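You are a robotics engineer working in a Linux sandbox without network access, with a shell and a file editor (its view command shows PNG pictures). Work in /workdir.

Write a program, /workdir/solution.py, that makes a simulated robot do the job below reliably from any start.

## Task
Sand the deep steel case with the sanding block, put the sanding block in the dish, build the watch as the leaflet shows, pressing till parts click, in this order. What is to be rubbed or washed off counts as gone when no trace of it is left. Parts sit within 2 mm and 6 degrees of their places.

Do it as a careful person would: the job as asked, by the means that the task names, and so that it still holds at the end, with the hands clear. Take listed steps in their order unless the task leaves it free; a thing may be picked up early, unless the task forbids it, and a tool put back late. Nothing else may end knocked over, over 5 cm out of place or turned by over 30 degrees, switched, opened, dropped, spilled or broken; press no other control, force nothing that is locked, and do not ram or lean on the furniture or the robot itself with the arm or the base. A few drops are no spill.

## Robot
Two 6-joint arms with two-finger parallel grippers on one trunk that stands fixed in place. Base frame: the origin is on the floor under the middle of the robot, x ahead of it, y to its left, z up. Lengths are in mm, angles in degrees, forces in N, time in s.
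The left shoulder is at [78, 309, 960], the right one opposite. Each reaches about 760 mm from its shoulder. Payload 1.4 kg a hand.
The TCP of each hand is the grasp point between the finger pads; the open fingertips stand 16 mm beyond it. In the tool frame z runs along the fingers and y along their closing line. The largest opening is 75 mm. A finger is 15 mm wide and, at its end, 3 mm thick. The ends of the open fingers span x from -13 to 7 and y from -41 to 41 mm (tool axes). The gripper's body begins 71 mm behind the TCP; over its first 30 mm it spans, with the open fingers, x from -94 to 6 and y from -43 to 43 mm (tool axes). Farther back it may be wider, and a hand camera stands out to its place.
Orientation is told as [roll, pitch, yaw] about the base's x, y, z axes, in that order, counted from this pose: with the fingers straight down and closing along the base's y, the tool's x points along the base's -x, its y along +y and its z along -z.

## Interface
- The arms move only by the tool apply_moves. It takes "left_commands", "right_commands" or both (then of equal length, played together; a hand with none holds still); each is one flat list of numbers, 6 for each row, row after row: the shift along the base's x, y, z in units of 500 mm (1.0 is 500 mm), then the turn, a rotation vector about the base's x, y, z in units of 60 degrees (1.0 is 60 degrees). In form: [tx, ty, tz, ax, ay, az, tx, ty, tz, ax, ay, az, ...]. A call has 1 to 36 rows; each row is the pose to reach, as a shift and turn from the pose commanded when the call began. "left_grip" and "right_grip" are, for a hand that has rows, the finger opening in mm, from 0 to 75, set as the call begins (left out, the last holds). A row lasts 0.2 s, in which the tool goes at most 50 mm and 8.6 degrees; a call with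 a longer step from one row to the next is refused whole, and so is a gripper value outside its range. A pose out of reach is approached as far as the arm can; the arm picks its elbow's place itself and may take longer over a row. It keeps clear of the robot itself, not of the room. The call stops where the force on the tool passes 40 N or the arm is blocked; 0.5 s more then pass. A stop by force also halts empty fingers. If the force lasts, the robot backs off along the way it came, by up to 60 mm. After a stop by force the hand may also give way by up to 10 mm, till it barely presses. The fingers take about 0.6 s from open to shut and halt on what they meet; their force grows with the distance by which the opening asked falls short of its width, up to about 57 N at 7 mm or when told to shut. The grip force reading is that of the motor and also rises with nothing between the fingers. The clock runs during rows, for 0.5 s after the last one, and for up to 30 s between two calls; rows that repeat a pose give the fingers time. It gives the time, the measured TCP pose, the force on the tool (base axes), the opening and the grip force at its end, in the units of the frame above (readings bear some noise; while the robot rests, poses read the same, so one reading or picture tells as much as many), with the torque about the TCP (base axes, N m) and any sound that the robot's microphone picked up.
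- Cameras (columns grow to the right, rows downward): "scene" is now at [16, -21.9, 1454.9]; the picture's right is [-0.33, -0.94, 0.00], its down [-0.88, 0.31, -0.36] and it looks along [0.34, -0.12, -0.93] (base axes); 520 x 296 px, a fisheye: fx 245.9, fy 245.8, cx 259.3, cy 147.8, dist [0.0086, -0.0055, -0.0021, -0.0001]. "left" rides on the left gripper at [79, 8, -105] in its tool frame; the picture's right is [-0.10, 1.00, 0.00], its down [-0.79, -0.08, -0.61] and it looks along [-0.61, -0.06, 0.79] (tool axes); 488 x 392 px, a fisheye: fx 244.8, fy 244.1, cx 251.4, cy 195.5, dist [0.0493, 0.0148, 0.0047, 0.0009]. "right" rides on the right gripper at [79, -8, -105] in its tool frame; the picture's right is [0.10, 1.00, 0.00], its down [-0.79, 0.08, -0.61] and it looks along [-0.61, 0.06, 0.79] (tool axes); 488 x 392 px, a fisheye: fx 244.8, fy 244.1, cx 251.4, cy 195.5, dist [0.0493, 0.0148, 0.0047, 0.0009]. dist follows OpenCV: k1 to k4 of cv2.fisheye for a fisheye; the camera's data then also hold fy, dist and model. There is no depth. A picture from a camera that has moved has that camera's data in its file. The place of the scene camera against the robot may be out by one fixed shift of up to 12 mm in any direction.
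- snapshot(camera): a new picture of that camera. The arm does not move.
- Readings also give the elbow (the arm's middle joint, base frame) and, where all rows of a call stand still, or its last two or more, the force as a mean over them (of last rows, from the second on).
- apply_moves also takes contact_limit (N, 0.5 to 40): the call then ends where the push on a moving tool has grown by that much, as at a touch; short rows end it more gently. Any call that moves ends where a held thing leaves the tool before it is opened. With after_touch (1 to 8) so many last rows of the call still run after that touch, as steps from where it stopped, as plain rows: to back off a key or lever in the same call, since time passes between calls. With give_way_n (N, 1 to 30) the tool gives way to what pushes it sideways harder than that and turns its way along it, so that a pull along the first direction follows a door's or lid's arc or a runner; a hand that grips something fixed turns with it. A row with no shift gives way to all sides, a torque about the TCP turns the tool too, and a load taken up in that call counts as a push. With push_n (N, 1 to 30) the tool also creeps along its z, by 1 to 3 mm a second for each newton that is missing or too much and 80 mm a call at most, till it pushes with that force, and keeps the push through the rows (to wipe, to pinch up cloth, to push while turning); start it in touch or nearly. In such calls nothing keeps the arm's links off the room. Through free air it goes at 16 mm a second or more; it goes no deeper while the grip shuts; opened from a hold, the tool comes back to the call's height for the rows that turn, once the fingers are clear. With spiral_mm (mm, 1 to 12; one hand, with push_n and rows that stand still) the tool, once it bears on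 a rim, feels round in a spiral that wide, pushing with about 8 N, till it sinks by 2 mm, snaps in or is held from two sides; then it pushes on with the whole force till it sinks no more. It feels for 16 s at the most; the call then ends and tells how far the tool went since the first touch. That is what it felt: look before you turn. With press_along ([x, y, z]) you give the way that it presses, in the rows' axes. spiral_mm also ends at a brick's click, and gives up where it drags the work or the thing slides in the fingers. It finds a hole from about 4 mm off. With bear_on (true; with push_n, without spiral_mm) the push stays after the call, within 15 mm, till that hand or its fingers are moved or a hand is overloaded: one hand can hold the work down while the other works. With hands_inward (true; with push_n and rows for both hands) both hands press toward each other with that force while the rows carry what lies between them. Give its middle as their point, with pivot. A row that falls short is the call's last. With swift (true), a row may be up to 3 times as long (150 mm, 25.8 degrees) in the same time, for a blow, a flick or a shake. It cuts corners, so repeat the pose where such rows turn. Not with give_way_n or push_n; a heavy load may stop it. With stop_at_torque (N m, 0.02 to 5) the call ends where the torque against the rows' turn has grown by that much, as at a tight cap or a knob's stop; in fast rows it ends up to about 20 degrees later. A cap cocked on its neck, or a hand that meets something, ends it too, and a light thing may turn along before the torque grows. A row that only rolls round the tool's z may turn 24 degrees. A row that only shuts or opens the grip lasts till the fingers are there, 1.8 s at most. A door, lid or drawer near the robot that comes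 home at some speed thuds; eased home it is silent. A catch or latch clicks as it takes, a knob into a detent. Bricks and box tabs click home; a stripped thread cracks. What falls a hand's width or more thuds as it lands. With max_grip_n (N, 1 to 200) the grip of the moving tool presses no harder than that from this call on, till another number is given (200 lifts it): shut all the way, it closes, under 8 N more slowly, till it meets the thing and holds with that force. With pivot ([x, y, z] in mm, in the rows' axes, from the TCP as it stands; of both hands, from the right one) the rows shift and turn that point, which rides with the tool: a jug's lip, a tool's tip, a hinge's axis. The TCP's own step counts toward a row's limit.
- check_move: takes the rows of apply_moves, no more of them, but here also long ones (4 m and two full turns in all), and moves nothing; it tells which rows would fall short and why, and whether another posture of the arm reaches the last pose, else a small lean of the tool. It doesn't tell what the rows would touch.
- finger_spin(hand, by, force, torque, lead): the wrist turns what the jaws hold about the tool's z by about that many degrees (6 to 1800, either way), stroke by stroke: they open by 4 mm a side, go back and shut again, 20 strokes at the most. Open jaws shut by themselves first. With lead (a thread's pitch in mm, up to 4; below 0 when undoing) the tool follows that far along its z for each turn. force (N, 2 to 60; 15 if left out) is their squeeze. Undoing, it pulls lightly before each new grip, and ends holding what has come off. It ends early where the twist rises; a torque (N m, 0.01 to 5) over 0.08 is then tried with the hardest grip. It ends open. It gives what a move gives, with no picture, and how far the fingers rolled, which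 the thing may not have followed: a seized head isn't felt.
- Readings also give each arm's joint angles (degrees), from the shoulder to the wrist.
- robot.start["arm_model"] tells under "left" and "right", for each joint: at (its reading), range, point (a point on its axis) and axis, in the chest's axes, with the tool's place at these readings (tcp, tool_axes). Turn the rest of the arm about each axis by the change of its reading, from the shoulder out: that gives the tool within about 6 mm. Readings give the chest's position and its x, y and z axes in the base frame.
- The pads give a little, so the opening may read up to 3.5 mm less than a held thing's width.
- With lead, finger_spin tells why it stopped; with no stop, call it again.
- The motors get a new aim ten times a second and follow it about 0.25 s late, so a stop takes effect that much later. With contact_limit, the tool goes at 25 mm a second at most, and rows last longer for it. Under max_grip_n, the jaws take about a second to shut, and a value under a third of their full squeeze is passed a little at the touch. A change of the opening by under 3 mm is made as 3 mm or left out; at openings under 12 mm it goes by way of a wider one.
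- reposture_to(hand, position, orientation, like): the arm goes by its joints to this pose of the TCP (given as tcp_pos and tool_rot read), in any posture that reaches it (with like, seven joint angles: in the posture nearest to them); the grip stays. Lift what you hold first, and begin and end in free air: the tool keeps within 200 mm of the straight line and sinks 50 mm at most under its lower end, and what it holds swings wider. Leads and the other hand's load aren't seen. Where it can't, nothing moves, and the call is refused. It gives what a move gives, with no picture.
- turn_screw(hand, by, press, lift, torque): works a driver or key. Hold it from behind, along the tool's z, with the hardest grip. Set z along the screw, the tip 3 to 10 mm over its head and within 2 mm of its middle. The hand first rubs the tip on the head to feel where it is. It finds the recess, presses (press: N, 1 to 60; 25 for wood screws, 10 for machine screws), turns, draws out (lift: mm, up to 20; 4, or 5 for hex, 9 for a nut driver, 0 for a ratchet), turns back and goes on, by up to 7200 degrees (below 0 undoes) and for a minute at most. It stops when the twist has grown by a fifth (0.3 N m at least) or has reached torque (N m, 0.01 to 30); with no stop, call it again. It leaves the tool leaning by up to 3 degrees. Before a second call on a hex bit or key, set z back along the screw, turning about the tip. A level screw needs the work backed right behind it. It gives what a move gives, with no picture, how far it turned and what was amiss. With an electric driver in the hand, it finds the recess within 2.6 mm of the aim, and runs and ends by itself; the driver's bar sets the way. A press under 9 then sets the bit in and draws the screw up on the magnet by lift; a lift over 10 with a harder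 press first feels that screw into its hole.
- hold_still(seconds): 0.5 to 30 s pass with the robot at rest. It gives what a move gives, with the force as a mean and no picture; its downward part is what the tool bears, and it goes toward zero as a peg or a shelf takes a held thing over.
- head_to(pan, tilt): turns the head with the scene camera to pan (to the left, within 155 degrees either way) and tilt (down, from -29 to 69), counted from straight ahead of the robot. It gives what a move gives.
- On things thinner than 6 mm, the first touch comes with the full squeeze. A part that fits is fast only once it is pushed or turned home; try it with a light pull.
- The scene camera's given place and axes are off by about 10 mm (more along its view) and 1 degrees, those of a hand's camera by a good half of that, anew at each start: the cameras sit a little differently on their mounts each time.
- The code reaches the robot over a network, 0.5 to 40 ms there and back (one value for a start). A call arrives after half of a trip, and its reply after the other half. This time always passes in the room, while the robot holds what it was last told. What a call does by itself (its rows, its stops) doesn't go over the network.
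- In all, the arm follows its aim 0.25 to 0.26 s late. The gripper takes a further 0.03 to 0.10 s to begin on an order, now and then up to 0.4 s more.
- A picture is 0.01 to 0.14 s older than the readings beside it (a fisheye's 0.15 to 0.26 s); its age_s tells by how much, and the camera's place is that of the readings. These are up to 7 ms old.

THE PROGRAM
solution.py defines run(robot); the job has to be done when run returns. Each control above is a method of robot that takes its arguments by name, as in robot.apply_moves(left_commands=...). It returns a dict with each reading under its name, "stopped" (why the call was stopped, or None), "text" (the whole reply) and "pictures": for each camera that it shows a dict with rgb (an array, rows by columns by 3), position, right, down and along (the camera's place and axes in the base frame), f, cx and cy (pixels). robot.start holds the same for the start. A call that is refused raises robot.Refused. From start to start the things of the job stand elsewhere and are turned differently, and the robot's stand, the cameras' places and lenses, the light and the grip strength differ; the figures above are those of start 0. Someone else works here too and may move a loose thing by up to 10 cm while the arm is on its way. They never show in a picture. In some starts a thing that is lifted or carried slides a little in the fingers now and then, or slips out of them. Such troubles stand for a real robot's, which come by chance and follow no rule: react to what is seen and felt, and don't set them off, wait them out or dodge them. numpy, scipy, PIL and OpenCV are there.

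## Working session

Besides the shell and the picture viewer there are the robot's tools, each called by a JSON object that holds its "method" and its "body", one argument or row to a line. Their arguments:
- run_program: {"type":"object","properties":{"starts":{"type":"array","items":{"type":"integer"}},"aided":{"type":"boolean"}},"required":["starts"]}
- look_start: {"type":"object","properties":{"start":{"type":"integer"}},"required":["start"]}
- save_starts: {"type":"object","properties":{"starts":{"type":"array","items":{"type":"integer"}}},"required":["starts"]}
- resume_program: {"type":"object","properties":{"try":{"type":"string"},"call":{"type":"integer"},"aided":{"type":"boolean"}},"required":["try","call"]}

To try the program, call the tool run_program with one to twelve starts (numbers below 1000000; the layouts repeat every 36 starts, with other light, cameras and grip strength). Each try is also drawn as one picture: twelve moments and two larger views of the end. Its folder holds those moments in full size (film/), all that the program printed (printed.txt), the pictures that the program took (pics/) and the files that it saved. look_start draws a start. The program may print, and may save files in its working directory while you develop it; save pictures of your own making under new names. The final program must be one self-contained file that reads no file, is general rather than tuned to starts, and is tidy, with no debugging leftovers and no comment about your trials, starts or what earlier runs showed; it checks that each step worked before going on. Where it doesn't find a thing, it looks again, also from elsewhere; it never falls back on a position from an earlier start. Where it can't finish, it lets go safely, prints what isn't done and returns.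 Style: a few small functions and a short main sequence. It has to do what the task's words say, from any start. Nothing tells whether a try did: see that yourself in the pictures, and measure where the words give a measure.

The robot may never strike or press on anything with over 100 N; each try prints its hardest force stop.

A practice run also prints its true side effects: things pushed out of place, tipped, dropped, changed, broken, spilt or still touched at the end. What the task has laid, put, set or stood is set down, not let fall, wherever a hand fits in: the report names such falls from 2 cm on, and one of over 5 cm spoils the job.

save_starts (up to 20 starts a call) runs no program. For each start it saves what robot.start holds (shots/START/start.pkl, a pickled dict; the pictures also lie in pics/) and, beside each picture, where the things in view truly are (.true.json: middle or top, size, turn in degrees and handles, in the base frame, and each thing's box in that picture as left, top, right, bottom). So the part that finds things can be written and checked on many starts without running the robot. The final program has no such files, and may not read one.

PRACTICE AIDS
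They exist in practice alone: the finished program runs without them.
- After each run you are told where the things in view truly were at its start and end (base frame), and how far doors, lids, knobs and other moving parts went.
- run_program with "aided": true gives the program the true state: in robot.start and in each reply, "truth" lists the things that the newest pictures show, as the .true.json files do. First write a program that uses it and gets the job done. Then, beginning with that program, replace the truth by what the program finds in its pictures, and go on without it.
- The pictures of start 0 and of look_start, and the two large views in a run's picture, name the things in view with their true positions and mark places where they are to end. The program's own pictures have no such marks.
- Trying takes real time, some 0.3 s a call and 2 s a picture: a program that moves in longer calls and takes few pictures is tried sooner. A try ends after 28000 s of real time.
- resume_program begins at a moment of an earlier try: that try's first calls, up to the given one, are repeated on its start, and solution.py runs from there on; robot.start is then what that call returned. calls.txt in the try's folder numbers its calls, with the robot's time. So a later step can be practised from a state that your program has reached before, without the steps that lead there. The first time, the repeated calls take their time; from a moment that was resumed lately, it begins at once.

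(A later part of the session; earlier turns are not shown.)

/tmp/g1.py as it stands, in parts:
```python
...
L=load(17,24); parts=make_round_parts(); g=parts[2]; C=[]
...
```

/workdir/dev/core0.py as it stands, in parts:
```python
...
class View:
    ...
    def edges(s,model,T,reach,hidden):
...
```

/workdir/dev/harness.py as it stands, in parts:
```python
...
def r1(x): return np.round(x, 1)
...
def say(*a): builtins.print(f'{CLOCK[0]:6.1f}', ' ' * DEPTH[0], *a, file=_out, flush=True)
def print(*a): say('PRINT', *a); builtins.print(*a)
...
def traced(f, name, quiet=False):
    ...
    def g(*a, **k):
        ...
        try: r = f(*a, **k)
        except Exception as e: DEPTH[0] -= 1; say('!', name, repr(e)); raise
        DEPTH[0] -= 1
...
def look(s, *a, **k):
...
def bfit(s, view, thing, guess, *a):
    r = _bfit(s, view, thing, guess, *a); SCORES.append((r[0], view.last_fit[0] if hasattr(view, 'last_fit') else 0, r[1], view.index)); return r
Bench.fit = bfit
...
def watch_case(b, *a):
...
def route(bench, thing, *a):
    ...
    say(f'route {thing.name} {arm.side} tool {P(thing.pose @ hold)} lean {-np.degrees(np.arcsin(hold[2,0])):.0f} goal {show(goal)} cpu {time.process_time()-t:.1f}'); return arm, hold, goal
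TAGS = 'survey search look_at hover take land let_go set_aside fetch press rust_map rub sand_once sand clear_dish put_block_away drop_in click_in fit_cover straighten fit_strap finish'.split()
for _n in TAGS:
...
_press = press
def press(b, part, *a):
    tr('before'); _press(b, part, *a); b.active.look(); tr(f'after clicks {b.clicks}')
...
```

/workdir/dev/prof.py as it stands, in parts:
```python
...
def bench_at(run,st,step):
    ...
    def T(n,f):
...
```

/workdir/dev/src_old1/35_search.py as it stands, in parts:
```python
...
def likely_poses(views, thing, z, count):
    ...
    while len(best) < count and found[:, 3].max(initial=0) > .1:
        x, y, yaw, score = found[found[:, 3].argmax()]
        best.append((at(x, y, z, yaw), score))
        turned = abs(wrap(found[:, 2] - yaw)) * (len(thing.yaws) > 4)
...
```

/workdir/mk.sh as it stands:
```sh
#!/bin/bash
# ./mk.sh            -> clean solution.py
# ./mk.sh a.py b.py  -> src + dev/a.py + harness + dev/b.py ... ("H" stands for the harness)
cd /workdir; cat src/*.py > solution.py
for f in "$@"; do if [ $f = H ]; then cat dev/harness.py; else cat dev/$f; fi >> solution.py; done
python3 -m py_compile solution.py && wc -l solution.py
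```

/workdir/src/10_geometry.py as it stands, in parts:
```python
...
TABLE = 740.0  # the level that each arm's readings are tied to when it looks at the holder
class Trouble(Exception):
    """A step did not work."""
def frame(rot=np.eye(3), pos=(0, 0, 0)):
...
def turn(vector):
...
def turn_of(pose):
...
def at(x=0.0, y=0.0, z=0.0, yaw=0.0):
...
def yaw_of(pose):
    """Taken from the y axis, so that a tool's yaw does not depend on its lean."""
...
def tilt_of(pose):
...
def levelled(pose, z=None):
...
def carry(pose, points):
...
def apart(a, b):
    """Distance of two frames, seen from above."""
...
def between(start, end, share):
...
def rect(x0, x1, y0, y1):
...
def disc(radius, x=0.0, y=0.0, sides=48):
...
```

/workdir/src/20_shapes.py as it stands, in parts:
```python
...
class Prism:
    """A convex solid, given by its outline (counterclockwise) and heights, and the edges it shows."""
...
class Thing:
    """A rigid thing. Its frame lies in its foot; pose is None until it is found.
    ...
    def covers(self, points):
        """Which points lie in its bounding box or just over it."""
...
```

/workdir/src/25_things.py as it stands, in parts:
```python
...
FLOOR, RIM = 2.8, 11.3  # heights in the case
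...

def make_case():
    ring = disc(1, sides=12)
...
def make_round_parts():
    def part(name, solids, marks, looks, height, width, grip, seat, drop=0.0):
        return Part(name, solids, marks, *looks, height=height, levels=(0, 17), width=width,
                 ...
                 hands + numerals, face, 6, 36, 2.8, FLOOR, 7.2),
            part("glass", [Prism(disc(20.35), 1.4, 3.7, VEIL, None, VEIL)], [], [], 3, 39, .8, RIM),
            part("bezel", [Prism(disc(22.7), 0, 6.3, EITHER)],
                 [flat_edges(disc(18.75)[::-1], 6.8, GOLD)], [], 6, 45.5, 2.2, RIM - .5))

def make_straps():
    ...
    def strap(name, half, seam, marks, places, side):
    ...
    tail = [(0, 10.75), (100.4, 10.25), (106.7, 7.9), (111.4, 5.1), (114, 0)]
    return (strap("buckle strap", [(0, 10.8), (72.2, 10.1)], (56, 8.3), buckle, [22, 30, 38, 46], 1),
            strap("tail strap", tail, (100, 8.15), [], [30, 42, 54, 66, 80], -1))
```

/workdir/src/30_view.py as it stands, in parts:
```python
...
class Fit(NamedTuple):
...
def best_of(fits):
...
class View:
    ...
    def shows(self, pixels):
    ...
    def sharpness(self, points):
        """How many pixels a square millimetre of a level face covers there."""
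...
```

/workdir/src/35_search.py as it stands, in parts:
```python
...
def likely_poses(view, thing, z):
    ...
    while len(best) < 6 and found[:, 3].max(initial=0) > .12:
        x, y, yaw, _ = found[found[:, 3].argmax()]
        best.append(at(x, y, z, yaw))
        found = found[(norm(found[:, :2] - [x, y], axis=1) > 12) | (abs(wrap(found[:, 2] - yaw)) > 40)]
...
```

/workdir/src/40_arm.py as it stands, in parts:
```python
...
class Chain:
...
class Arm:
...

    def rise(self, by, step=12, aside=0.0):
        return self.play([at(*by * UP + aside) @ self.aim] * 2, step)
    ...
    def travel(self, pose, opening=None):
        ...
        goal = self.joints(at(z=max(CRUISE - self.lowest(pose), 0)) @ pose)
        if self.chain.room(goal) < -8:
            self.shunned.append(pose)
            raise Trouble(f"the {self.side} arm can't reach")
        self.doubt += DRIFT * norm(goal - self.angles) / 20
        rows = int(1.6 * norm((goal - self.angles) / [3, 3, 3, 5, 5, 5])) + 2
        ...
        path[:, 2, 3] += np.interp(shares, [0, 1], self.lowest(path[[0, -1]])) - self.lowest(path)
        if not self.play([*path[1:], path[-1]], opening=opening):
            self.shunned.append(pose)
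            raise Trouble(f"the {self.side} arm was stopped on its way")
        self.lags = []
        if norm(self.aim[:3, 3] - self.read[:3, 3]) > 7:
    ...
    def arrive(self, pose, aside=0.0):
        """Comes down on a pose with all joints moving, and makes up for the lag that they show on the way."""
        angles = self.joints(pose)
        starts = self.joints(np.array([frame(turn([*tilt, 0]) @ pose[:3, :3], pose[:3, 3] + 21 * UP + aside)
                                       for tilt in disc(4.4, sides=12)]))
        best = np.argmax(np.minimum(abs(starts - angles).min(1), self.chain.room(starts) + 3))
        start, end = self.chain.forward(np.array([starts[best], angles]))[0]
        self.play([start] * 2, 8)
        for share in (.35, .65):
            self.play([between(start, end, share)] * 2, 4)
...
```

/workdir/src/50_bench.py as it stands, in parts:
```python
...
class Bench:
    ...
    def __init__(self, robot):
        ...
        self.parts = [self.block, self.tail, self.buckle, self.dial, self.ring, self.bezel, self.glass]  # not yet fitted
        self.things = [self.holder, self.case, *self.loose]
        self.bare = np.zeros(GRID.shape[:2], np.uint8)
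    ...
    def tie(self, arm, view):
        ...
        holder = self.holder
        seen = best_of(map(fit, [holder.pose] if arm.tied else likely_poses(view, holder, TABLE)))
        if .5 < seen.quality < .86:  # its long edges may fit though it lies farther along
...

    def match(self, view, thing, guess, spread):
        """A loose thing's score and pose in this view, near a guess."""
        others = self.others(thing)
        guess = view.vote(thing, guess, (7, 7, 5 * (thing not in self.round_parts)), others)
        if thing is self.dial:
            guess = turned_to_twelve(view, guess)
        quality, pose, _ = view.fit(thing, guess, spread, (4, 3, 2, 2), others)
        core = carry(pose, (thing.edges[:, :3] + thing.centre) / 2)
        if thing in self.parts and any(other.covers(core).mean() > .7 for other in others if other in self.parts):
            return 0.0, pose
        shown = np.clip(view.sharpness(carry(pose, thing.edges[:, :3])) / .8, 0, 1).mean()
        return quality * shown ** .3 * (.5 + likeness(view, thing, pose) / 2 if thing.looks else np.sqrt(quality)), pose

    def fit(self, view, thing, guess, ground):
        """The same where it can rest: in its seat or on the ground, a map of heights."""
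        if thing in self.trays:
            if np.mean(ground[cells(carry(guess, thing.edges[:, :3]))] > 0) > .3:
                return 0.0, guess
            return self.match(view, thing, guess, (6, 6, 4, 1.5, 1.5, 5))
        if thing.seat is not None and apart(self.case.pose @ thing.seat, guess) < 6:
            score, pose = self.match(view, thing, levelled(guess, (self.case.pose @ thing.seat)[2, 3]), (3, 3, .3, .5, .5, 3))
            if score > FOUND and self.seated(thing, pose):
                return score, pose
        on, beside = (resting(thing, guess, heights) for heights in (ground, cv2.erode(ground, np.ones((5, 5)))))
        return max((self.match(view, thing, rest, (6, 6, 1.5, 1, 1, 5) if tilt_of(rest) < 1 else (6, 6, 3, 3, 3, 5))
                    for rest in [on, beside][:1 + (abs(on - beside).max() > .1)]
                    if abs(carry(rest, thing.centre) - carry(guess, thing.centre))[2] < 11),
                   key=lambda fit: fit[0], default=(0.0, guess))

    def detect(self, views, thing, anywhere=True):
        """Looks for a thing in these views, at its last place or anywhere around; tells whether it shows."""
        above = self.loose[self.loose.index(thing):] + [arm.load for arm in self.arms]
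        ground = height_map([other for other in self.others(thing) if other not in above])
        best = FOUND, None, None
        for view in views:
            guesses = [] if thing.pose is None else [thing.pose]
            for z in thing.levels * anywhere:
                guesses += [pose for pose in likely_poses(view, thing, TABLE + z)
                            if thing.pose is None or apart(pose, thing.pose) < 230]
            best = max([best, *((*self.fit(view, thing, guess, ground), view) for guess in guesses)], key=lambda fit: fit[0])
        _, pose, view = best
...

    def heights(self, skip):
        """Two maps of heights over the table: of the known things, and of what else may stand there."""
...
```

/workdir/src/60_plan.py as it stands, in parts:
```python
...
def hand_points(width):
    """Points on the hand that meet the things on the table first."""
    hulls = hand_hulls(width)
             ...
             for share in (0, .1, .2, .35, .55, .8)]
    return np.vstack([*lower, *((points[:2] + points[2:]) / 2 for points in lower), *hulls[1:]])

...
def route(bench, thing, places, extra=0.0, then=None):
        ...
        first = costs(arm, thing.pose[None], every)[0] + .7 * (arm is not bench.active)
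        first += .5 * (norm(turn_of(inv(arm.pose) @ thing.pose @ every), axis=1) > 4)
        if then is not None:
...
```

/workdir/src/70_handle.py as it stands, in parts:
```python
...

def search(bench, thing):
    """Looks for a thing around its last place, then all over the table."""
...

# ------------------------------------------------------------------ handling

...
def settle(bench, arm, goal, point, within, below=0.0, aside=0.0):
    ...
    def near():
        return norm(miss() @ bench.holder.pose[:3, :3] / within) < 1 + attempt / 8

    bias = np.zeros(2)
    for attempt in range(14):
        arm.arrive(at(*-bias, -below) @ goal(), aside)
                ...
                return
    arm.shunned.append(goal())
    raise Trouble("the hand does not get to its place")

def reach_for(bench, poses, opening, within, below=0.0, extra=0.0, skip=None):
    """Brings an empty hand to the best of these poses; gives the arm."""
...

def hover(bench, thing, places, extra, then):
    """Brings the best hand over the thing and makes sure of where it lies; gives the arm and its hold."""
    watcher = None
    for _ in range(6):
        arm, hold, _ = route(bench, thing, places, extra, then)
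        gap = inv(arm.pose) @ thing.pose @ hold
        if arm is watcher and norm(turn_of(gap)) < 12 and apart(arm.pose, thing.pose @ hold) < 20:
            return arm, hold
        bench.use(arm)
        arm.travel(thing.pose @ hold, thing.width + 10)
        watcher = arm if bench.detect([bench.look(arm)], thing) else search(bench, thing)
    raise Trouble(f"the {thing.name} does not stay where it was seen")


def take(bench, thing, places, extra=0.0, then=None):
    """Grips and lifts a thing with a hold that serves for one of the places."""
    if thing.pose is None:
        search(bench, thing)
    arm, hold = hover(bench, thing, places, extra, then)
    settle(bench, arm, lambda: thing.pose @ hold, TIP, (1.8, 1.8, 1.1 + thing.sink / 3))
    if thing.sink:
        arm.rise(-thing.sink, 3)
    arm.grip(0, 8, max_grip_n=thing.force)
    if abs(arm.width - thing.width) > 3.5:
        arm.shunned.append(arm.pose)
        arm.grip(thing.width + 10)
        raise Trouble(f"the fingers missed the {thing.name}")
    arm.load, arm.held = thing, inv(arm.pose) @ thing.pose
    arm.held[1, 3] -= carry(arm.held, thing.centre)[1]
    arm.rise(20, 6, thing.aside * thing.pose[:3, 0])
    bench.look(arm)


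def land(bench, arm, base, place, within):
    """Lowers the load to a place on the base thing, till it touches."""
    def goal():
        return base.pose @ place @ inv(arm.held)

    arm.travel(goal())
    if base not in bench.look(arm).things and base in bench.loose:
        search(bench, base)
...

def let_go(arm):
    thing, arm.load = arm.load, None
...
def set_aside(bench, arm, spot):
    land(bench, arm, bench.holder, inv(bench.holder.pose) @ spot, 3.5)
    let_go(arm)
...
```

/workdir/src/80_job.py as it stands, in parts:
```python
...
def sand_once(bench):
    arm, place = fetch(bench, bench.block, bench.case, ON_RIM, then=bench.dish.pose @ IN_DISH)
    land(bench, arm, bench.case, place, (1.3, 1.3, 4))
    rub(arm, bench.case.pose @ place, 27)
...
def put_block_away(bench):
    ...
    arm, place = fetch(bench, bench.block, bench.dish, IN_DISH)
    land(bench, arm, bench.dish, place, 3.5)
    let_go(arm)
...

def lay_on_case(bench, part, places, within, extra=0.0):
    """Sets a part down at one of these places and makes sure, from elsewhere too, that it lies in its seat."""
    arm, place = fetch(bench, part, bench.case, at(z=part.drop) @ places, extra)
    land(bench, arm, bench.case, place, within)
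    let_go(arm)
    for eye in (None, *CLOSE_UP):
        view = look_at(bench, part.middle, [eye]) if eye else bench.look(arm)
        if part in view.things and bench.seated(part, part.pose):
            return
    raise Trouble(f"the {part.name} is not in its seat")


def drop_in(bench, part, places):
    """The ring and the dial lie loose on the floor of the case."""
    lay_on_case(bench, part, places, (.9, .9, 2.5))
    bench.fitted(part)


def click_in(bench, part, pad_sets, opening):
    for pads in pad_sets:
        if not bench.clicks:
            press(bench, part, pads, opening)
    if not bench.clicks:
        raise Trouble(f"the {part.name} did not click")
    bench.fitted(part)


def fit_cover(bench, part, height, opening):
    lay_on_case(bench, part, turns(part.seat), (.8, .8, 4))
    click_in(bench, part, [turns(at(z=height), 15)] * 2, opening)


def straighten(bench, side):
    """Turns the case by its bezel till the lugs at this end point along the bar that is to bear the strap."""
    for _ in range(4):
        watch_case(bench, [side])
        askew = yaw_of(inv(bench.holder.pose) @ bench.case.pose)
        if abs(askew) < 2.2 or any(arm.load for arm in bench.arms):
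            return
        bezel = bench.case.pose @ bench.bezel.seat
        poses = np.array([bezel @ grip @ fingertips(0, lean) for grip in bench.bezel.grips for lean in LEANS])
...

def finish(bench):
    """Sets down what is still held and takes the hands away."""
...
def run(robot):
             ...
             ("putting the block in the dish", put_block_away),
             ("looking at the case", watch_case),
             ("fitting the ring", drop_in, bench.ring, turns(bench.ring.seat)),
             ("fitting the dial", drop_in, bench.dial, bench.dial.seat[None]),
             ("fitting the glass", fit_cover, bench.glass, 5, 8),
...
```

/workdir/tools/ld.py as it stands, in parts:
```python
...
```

```bash
cd /workdir && cat > dev/ld1.py <<'E'
exec(open('/workdir/tools/new.py').read())
B=all_things(); O=pickle.load(open('/workdir/dev/loadviews.pkl','rb')); R={}; ims=[]
for o in O:
    e=o['e']; v=view_of(e); n=o['name']; oth=[]
    if n not in ('glass','bezel') or o['id'][1]==2: continue
    for m,p in e['things'].items():
        if p is not None and m!=n: B[m].pose=p; oth.append(B[m])
    s=o['T'][:3,3]-v.pose[:3,3]; s/=norm(s); h=np.r_[s[:2],0]/norm(s[:2]); row=[]
    on=v.pose@inv(e['mount'])@e['held']; D=lambda P:(carry(P,o['mid'])-carry(o['T'],o['mid']))
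    for g,sp in ((at(*-2.5*s)@o['T'],3),(o['T'],3),(at(*2.5*s)@o['T'],3),(on,1),(on,3)):
        F=v.fit(B[n],g,(sp,sp,sp,1.5,1.5,1.5),(2,2,2),oth); row.append(D(F.pose)@h)
    R.setdefault(n,[]).append((*row,D(on)@h,np.degrees(np.arcsin(inv(on)[2,:3]@h))))
    if n=='glass' and len(ims)<40:
        mark(v,B[n],o['T'],oth); ims.append(draw(v,4,at=o['T'],size=46))
for k,r in sorted(R.items()): print(k,len(r),'fwd error from -2.5,0,+2.5,online1,online3, online held, tilt: mean',r2(np.mean(r,0)),'sd',r2(np.std(r,0)))
sheet(ims[::5],'v/a.png',4,1)
E
OMP_NUM_THREADS=1 python3 dev/ld1.py
```

```text
bezel 27 fwd error from -2.5,0,+2.5,online1,online3, online held, tilt: mean [-0.95  0.58  1.81  0.7   0.7   0.63 -0.5 ] sd [0.55 0.39 0.48 1.43 1.43 1.45 0.55]
glass 47 fwd error from -2.5,0,+2.5,online1,online3, online held, tilt: mean [-0.93  0.34  1.46  0.78  0.83  0.68 -0.36] sd [0.58 0.52 0.47 0.62 0.69 0.65 0.43]
```

View /workdir/v/a.png

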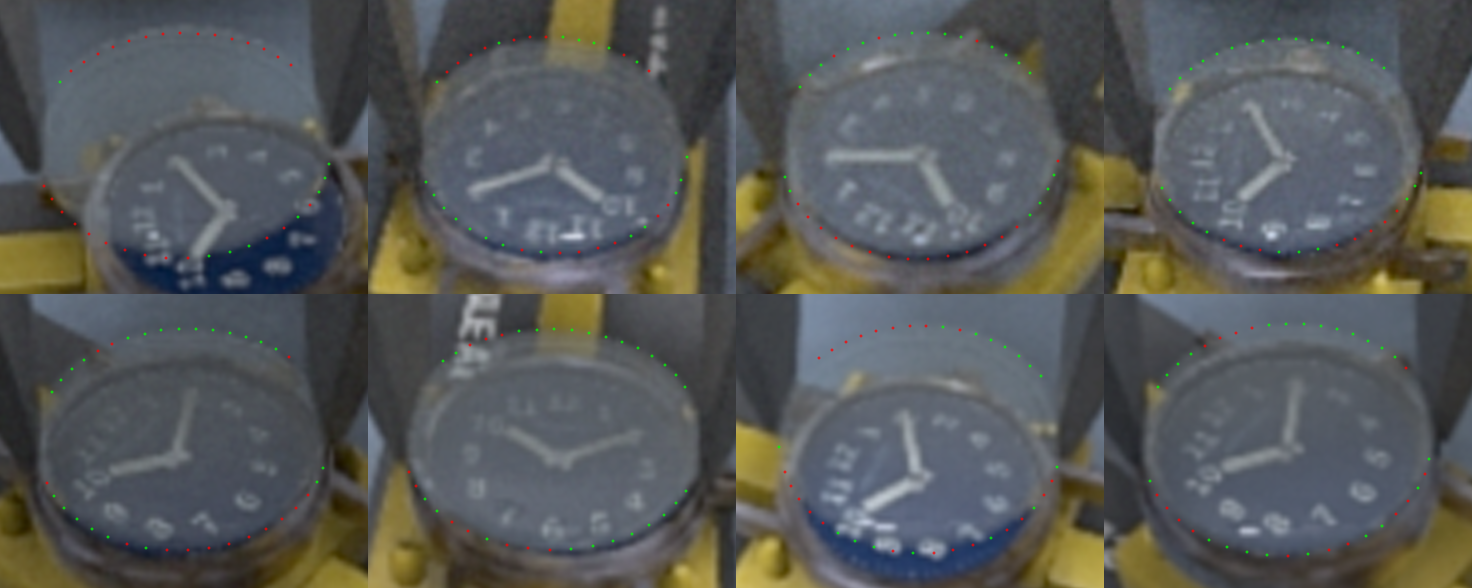

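```bash
cd /workdir && cat > /tmp/e.py <<'E'
exec(open('tools/ed.py').read())
# --- things
sub('25','''def make_case():''','''def make_shelf():
    """The robot's own plate, on which its arms stand."""
    shelf = Thing("shelf", [Prism(rect(-100, 165, -420, 420), 0, 130)])
    shelf.pose = at(z=TABLE)
    return shelf


def make_case():''')
sub('25','3, 39, .8, RIM),','3, 39, .8, RIM, 2),')
sub('25','45.5, 2.2, RIM - .5))','45.5, 2.2, RIM - .5, 4))')
sub('25','width, grip, seat, drop=0.0):','width, grip, seat, drop):')
sub('25','[22, 30, 38, 46], 1)','range(6, 72, 8), 1)')
sub('25','[30, 42, 54, 66, 80], -1)','range(10, 100, 12), -1)')
sub('25','Prism(disc(20.35), 1.4, 3.7','Prism(disc(20.28), 1.4, 3.7')
# --- bench
sub('50','self.things = [self.holder, self.case, *self.loose]','self.things = [make_shelf(), self.holder, self.case, *self.loose]')
cut('50','    def match(','    def heights(','''    def match(self, view, thing, guess, spread):
        """Fits a loose thing near a guess; the quality also tells how well it is seen and how its colours agree."""
        others = self.others(thing)
        guess = view.vote(thing, guess, (7, 7, 6 * (thing not in self.round_parts)), others)
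        if thing is self.dial:
            guess = turned_to_twelve(view, guess)
        quality, pose, _ = view.fit(thing, guess, spread, (4, 3, 2, 2), others)
        core = carry(pose, (thing.edges[:, :3] + thing.centre) / 2)
        if thing in self.parts and any(other.covers(core).mean() > .7 for other in others if other in self.parts):
            return Fit(0.0, pose)
        shown = np.clip(view.sharpness(carry(pose, thing.edges[:, :3])) / .8, 0, 1).mean()
        colours = .5 + likeness(view, thing, pose) / 2 if thing.looks else np.sqrt(quality)
        return Fit(quality * shown ** .3 * colours, pose)

    def fit(self, view, thing, guess, ground):
        """The same where it can rest: in its seat or on the ground, a map of heights."""
        if thing in self.trays:
            if np.mean(ground[cells(carry(guess, thing.edges[:, :3]))] > 0) > .3:
                return Fit(0.0, guess)
            return self.match(view, thing, guess, (6, 6, 4, 1.5, 1.5, 5))
        if thing.seat is not None and apart(self.case.pose @ thing.seat, guess) < 6:
            seat = self.case.pose @ thing.seat
            fit = self.match(view, thing, levelled(guess, seat[2, 3]), (3, 3, .3, .5, .5, 3))
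            if fit.quality > FOUND and self.seated(thing, fit.pose):
                return fit
        on, beside = (resting(thing, guess, heights) for heights in (ground, cv2.erode(ground, np.ones((5, 5)))))
        height = .5 if self.board in view.things and on[2, 3] > TABLE + 10 and thing in self.round_parts else 1.5
        return best_of(self.match(view, thing, rest, (6, 6, height, 1, 1, 5) if tilt_of(rest) < 1 else (6, 6, 3, 4, 4, 5))
                       for rest in [on, beside][:1 + (abs(on - beside).max() > .1)]
                       if abs(carry(rest, thing.centre) - carry(guess, thing.centre))[2] < 11)

    def detect(self, views, thing, anywhere=True):
        """Looks for a thing in these views, at its last place or anywhere around; tells whether it shows."""
        above = self.loose[self.loose.index(thing):] + [arm.load for arm in self.arms]
        ground = height_map([other for other in self.others(thing) if other not in above])
        guesses = [(view, fit) for view in views for z in thing.levels * anywhere
                   for fit in likely_poses(view, thing, TABLE + z)
                   if thing.pose is None or apart(fit.pose, thing.pose) < 230]
        guesses = [(view, fit.pose) for view, fit in sorted(guesses, key=lambda guess: -guess[1].quality)[:24]]
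        best, seen_in = Fit(FOUND, None), None
        for view, guess in [(view, thing.pose) for view in views if thing.pose is not None] + guesses:
            quality, pose, _ = self.fit(view, thing, guess, ground)
            if quality and thing.pose is not None and abs(pose - thing.pose)[:3] @ (20, 0, 0, 1) @ (1, 1, 0) < 8:
                quality += .1  # it is most likely where it was
            if quality > best.quality:
                best, seen_in = Fit(quality, pose), view
        if seen_in:
            thing.pose = best.pose
            seen_in.things.append(thing)
        return bool(seen_in)

    def watch_load(self, view, arm):
        """Measures how the thing sits in the fingers, where it may have slid."""
        thing = arm.load
        thing.pose = arm.pose @ arm.held
        others = self.others(thing)
        still = view.fit(thing, thing.pose, (.8, .8, .8, 1, 1, 1.5), (2, 2, 2), others)
        slid = view.fit(thing, view.vote(thing, thing.pose, (7, 7, 6), others), (2, 2, 2.5, 5, 5, 2), (5, 3, 2, 2), others)
        faint = thing is self.glass and apart(thing.pose, self.case.pose) < 40  # the case's rim looks much like it
        quality, pose, _ = slid if slid.quality > max(still.quality + (.3 if faint else .08), .5) else still
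        if quality > .3:
            thing.pose, arm.held = pose, inv(arm.pose) @ pose

''')
sub('35','''        x, y, yaw, _ = found[found[:, 3].argmax()]
        best.append(at(x, y, z, yaw))''','''        x, y, yaw, score = found[found[:, 3].argmax()]
        best.append(Fit(score * min(view.sharpness(np.array([[x, y, z]]))[0], 1) ** .3, at(x, y, z, yaw)))''')
sub('50','seen = best_of(map(fit, [holder.pose] if arm.tied else likely_poses(view, holder, TABLE)))','seen = fit(holder.pose) if arm.tied else best_of(fit(guess.pose) for guess in likely_poses(view, holder, TABLE))')
# --- arm
sub('40','''        angles = self.joints(pose)
        starts =''','''        angles = self.joints(pose)
        self.insist(self.chain.room(angles) > -8, pose, "can't reach")
        starts =''')
sub('40','''        best = np.argmax(np.minimum(abs(starts - angles).min(1), self.chain.room(starts) + 3))
''','''        best = np.argmax(np.minimum(abs(starts - angles).min(1), self.chain.room(starts) + 3))
        self.insist(self.chain.room(starts[best]) > -8, pose, "can't reach")
''')
sub('40','''        self.play([start] * 2, 8)
''','''        self.insist(self.play([start] * 2, 8), pose, "was stopped")
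''')
sub('40','''        if self.chain.room(goal) < -8:
            self.shunned.append(pose)
            raise Trouble(f"the {self.side} arm can't reach")
''','''        self.insist(self.chain.room(goal) > -8, pose, "can't reach")
''')
sub('40','''        if not self.play([*path[1:], path[-1]], opening=opening):
            self.shunned.append(pose)
            raise Trouble(f"the {self.side} arm was stopped on its way")
''','''        self.insist(self.play([*path[1:], path[-1]], opening=opening), pose, "was stopped on its way")
''')
sub('40','''    def rise(self''','''    def insist(self, went_well, pose, what_else):
        if not went_well:
            self.shunned.append(pose)
            raise Trouble(f"the {self.side} arm {what_else}")

    def rise(self''')
# --- plan
sub('60','''    return np.vstack([*lower, *((points[:2] + points[2:]) / 2 for points in lower), *hulls[1:]])''','''    sight = [(75, 0, -80), (70, 0, -60), (62, 0, -40)]
    return np.vstack([*lower, *((points[:2] + points[2:]) / 2 for points in lower), *hulls[1:], sight])''')
sub('60','Points on the hand that meet the things on the table first.','Points on the hand that meet the things on the table first, and some in its camera\'s sight.')
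sub('60','''        first += .5 * (norm(turn_of(inv(arm.pose)''','''        first += (norm(carry(inv(every), thing.centre)[:, :2], axis=1) / 25) ** 2
        first += .5 * (norm(turn_of(inv(arm.pose)''')
sub('60',"norm(carry(inv(every), thing.centre)[:, :2], axis=1)","norm((every @ [*TIP, 1])[:, :2] - thing.centre[:2], axis=1)")
# --- handle
cut('70','    arm.shunned.append(goal())','def reach_for','''    arm.insist(False, goal(), "does not get to its place")


''')
sub('70','for attempt in range(14):','for attempt in range(10):')
sub('70','< 1 + attempt / 8','< 1 + attempt / 6')
cut('70','def hover(','def let_go(','''def hover(bench, thing, places, extra, then):
    """Brings the best hand over the thing and makes sure of where it lies; gives the arm and its hold."""
    watcher, searched = None, False
    for _ in range(6):
        arm, hold, _ = route(bench, thing, places, extra, then)
        gap = inv(arm.pose) @ thing.pose @ hold
        if arm is watcher and norm(turn_of(gap)) < 12 and apart(arm.pose, thing.pose @ hold) < 20:
            return arm, hold
        bench.use(arm)
        arm.travel(thing.pose @ hold, thing.width + 10)
        watcher = arm
        if not bench.detect([bench.look(arm)], thing) and not searched:
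            search(bench, thing)
            watcher, searched = None, True
    raise Trouble(f"the {thing.name} does not stay where it was seen")


def take(bench, thing, places, extra=0.0, then=None):
    """Grips and lifts a thing with a hold that serves for one of the places."""
    if thing.pose is None:
        search(bench, thing)
    arm, hold = hover(bench, thing, places, extra, then)
    settle(bench, arm, lambda: thing.pose @ hold, TIP, (1.8, 1.8, 1.1 + thing.sink / 3))
    if thing.sink:
        arm.rise(-thing.sink, 3)
    arm.grip(0, 8, max_grip_n=thing.force)
    if abs(arm.width - thing.width) > 3.5:
        arm.shunned.append(arm.pose)
        arm.grip(thing.width + 10)
        search(bench, thing, anew=True)
        raise Trouble(f"the fingers missed the {thing.name}")
    arm.load, arm.held = thing, inv(arm.pose) @ thing.pose
    arm.held[1, 3] -= carry(arm.held, thing.centre)[1]
    arm.rise(20, 6, thing.aside * thing.pose[:3, 0])
    bench.look(arm)


def land(bench, arm, base, place, within, below=0.0):
    """Lowers the load to a place on the base thing, aiming so far below it."""
    def goal():
        return base.pose @ place @ inv(arm.held)

    arm.travel(goal())
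    if base not in bench.look(arm).things and base in bench.loose:
        search(bench, base)
        arm.travel(goal())
        bench.look(arm)
    settle(bench, arm, goal, arm.held[:3, 3], within, below, arm.load.aside * (base.pose @ place)[:3, 0])


''')
sub('70','inv(bench.holder.pose) @ spot, 3.5)','inv(bench.holder.pose) @ spot, 3.5, 4)')
cut('70','def search(','# ------------------------------------------------------------------ handling','''def search(bench, thing, anew=False):
    """Looks for a thing around its last place, then all over the table."""
    last = bench.holder.middle - (100, 0, 0) if thing.pose is None else thing.middle
    if anew:
        thing.pose = None
    for offset in ((0, 0), (-70, 70), (-70, -70), (50, 70), (50, -70)):
        view = look_at(bench, (*last[:2] + offset, TABLE))
        if thing in [other for other in bench.loose if other in (*bench.trays, thing) and bench.detect([view], other)]:
            return
    thing.pose = None
    survey(bench)
    if thing.pose is None:
        raise Trouble(f"the {thing.name} is not to be seen")


''')
open('src/70_handle.py','a').write('''

def pinch(bench, part, yaws, twist=0.0):
    """Closes the fingers lightly round the top of the case, which centres the part on it, and turns it by twist."""
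    seat = bench.case.pose @ part.seat
    poses = np.array([seat @ at(z=-.5, yaw=yaw) @ fingertips(0, lean) for yaw in yaws for lean in LEANS])
    arm = reach_for(bench, poses, 56, (1.4, 1.4, 2), skip=part)
    arm.grip(0, 8, max_grip_n=8)
    turned = inv(arm.pose) @ seat @ at(0, 0, -2, twist) @ inv(seat) @ arm.pose
    if twist:
        arm.play([arm.aim @ between(np.eye(4), turned, share) for share in (.25, .5, .75, 1, 1)])
    arm.grip(56, 5)
    arm.rise(25)
''')
# --- job
sub('80','place, (1.3, 1.3, 4))','place, (1.3, 1.3, 4), 1.5)')
sub('80','land(bench, arm, bench.dish, place, 3.5)','land(bench, arm, bench.dish, place, 3.5, 4)')
cut('80','def lay_on_case(','def finish(','''def lay_on_case(bench, part, places, within, extra=0.0):
    """Lets a part go just over one of these places on the case."""
    arm, place = fetch(bench, part, bench.case, at(z=part.drop) @ places, extra)
    land(bench, arm, bench.case, place, within)
    let_go(arm)
    part.pose = bench.case.pose @ at(z=-part.drop) @ place
    return bench.look(arm)


def drop_in(bench, part, places):
    """The ring and the dial lie loose on the floor of the case."""
    view = lay_on_case(bench, part, places, (.9, .9, 2.5))
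    for eye in CLOSE_UP + [None]:
        if part in view.things and bench.seated(part, part.pose):
            return bench.fitted(part)
        view = look_at(bench, part.middle, [eye] if eye else OVERVIEW)
    search(bench, part, anew=True)
    raise Trouble(f"the {part.name} is not in its seat")


def fit_dial(bench):
    watch_case(bench)
    drop_in(bench, bench.dial, bench.dial.seat[None])


def at_seat(bench, part):
    return part.pose is not None and not bench.holding(part) and apart(part.pose, bench.case.pose @ part.seat) < 8


def click_in(bench, part, pad_sets, opening):
    """Presses a part that lies at its seat till it clicks; else looks where it is. Tells whether it is fitted."""
    for pads in pad_sets:
        if not bench.clicks and at_seat(bench, part):
            press(bench, part, pads, opening)
    if bench.clicks:
        bench.fitted(part)
        return True
    return bench.detect([look_at(bench, bench.case.middle)], part) and False


def fit_cover(bench, part, height, opening):
    if not at_seat(bench, part):
        lay_on_case(bench, part, turns(part.seat), (.8, .8, 1.6))
    if not click_in(bench, part, [turns(at(z=height), 15)], opening):
        for yaws in (range(-60, -29, 15), range(30, 61, 15)):
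            if at_seat(bench, part):
                pinch(bench, part, yaws)
        raise Trouble(f"the {part.name} did not click")


def straighten(bench, side):
    """Turns the case by its bezel till the lugs at this end point along the bar that is to bear the strap."""
    for _ in range(4):
        watch_case(bench, [side])
        askew = yaw_of(inv(bench.holder.pose) @ bench.case.pose)
        if abs(askew) < 2.7 or any(arm.load for arm in bench.arms):
            return
        pinch(bench, bench.bezel, range(0, 360, 15), -askew)


def strap_pads(rise):
    """One fingertip goes on the strap; the other, higher by rise, goes on the glass and keeps the case from tipping."""
    slope = frame(turn([0, np.degrees(np.arcsin(rise / 40.6)), 0]))
    return [at(9, 0, 5.3, swing) @ slope @ at(-20.3, yaw=yaw) for swing in range(-12, 13, 6) for yaw in (90, -90)]


def fit_strap(bench, strap):
    straighten(bench, np.sign(strap.seat[1, 3]))
    rolls = np.array([0, 7, -7, 14, -14])
    if not bench.clicks:
        places = strap.seat @ np.array([frame(turn([roll, 0, 0])) for roll in rolls])
        lay_on_case(bench, strap, places, (.45, 1, 2.5), abs(rolls) / 2)
    if not click_in(bench, strap, [strap_pads(11), strap_pads(12.5)], 38):
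        raise Trouble(f"the {strap.name} did not click")


''')
sub('80','''             ("looking at the case", watch_case),
             ("fitting the ring", drop_in, bench.ring, turns(bench.ring.seat)),
             ("fitting the dial", drop_in, bench.dial, bench.dial.seat[None]),''','''             ("fitting the ring", drop_in, bench.ring, turns(bench.ring.seat)), ("fitting the dial", fit_dial),''')
s=open('dev/harness.py').read()
s=s.replace("SCORES.append((r[0], view.last_fit[0] if hasattr(view, 'last_fit') else 0, r[1], view.index))","r[1] is None or SCORES.append((r[0], view.last_fit[0] if hasattr(view, 'last_fit') else 0, r[1], view.index))")
s=s.replace("click_in fit_cover","click_in pinch fit_cover").replace("def press(b, part, *a):","def press(b, part, *a):")
s=s.replace("DEPTH[0] -= 1; say('!'","DEPTH[0] -= 1; say('!'")
open('dev/harness.py','w').write(s)
E
python3 /tmp/e.py; ./mk.sh
cat > dev/o2.py <<'E'
# strap detection in single views
__name__='x'; exec(open('/workdir/dev/prof.py').read())
b=bench_at(32,10,10); L=load(32,10); H0=true_holder(L); T=merged(L); H=b.holder.pose
for i in range(67,85):
    v=view_of(L[i]); b.buckle.pose=None; S=[]; f=b.fit; b.fit=lambda *a:(S.append(f(*a)),S[-1])[1]; ok=b.detect([v],b.buckle); del b.fit
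    F=best_of(S); print(i,ok,r2(F.quality),F.pose is not None and r1(err('buckle strap',F.pose,T,H,H0)), r2(np.mean(v.sharpness(at(*(H[:3,3]-H0))[:3,3]+np.array([T['buckle strap']['centre']])))))
E
OMP_NUM_THREADS=1 python3 dev/o2.py
```

```text
1481 solution.py
67 True 0.53 [-1.5  0.9  2.1  0.1] 1.02
68 True 0.51 [-1.3  1.2  2.4 -0. ] 0.61
69 True 0.49 [-0.7  0.4  2.  -0.7] 0.71
70 True 0.54 [-1.3  2.3  3.7  4.9] 0.9
71 False 0.33 [   2.1    0.8    2.2 -179.6] 2.13
72 False 0.41 [-8.8 -1.1  2.8 -0.5] 1.6
73 False 0.36 [-0.7  1.3  2.   0.3] 0.91
74 False 0.37 [0.5 0.9 2.5 1.6] 0.54
75 False 0.31 [-9.3 -3.1  8.4 -8.2] 0.51
76 True 0.6 [-0.5  1.6  2.  -0.2] 0.97
77 False 0.45 [-5.8  0.5  1.5  0.1] 1.69
78 False 0.38 [-0.7  1.6  2.2  0. ] 0.94
79 False 0.41 [-3.8  0.6  2.6  1.3] 0.54
80 False 0.43 [-3.  -1.   2.1  0.2] 0.53
81 True 0.59 [-1.4  2.8  5.4  3.3] 0.98
82 True 0.47 [-7.   0.2  2.1 -0.2] 1.95
83 False 0.41 [-0.8  1.2  2.5  1.1] 0.93
84 False 0.36 [0.1 1.3 2.4 0.2] 0.55
```

```bash
cd /workdir; ls; wc -l src/*.py solution.py; cat mk.sh; ls dev tools runs 2>/dev/null | head -100
```

```text
__pycache__
dev
ev
lg
mk.sh
pics
rs
runs
shots
solution.py
src
start0
tools
v
    90 src/10_geometry.py
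   102 src/20_shapes.py
    98 src/25_things.py
   166 src/30_view.py
   119 src/35_search.py
   247 src/40_arm.py
   155 src/50_bench.py
   104 src/60_plan.py
   199 src/70_handle.py
   201 src/80_job.py
  1481 solution.py
  2962 total
#!/bin/bash
# ./mk.sh            -> clean solution.py
# ./mk.sh a.py b.py  -> src + dev/a.py + harness + dev/b.py ... ("H" stands for the harness)
cd /workdir; cat src/*.py > solution.py
for f in "$@"; do if [ $f = H ]; then cat dev/harness.py; else cat dev/$f; fi >> solution.py; done
python3 -m py_compile solution.py && wc -l solution.py
dev:
an1.py
an2.py
arm0.py
ba.py
ba2.py
ba4.pkl
board4.pkl
cal1.py
cal2.py
cal3.py
cal4.py
cal5.py
cam.py
caseviews.pkl
core0.py
core1.py
core2.py
cy0.py
cy1.py
e1.py
e10.py
e11.py
e12.py
e13.py
e2.py
e3.py
e4.py
e5.py
e6.py
e7.py
e8.py
e9.py
fing4.pkl
geom0.py
harness.py
holder4.pkl
kin.py
ld0.py
ld1.py
lib0.py
loadviews.pkl
m1.pkl
m1.py
m2.py
m3.py
nosand.py
o1.py
o2.py
ortho.py
p1.py
p2.py
p3.py
p4.py
p5.py
p6.py
p7.py
p8.py
p9.py
prof.py
pv.py
rust.py
s1.py
s2.py
s3.py
s4.py
s5.py
s6.py
s7.py
s8.py
src_old1
strapviews.pkl
survey15.pkl
survey15b.pkl
survey15c.pkl
t1.py
t2.py
t3.py
t4.py
tie1.py
views24.pkl
vis.py
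x1.py
x2.py
x3.py
yaws.py

runs:
003_start1
004_start24
005_start24
006_start24
007_start24
008_start24
009_start24
009_start3
010_start24
011_start24
013_start132
013_start24
```

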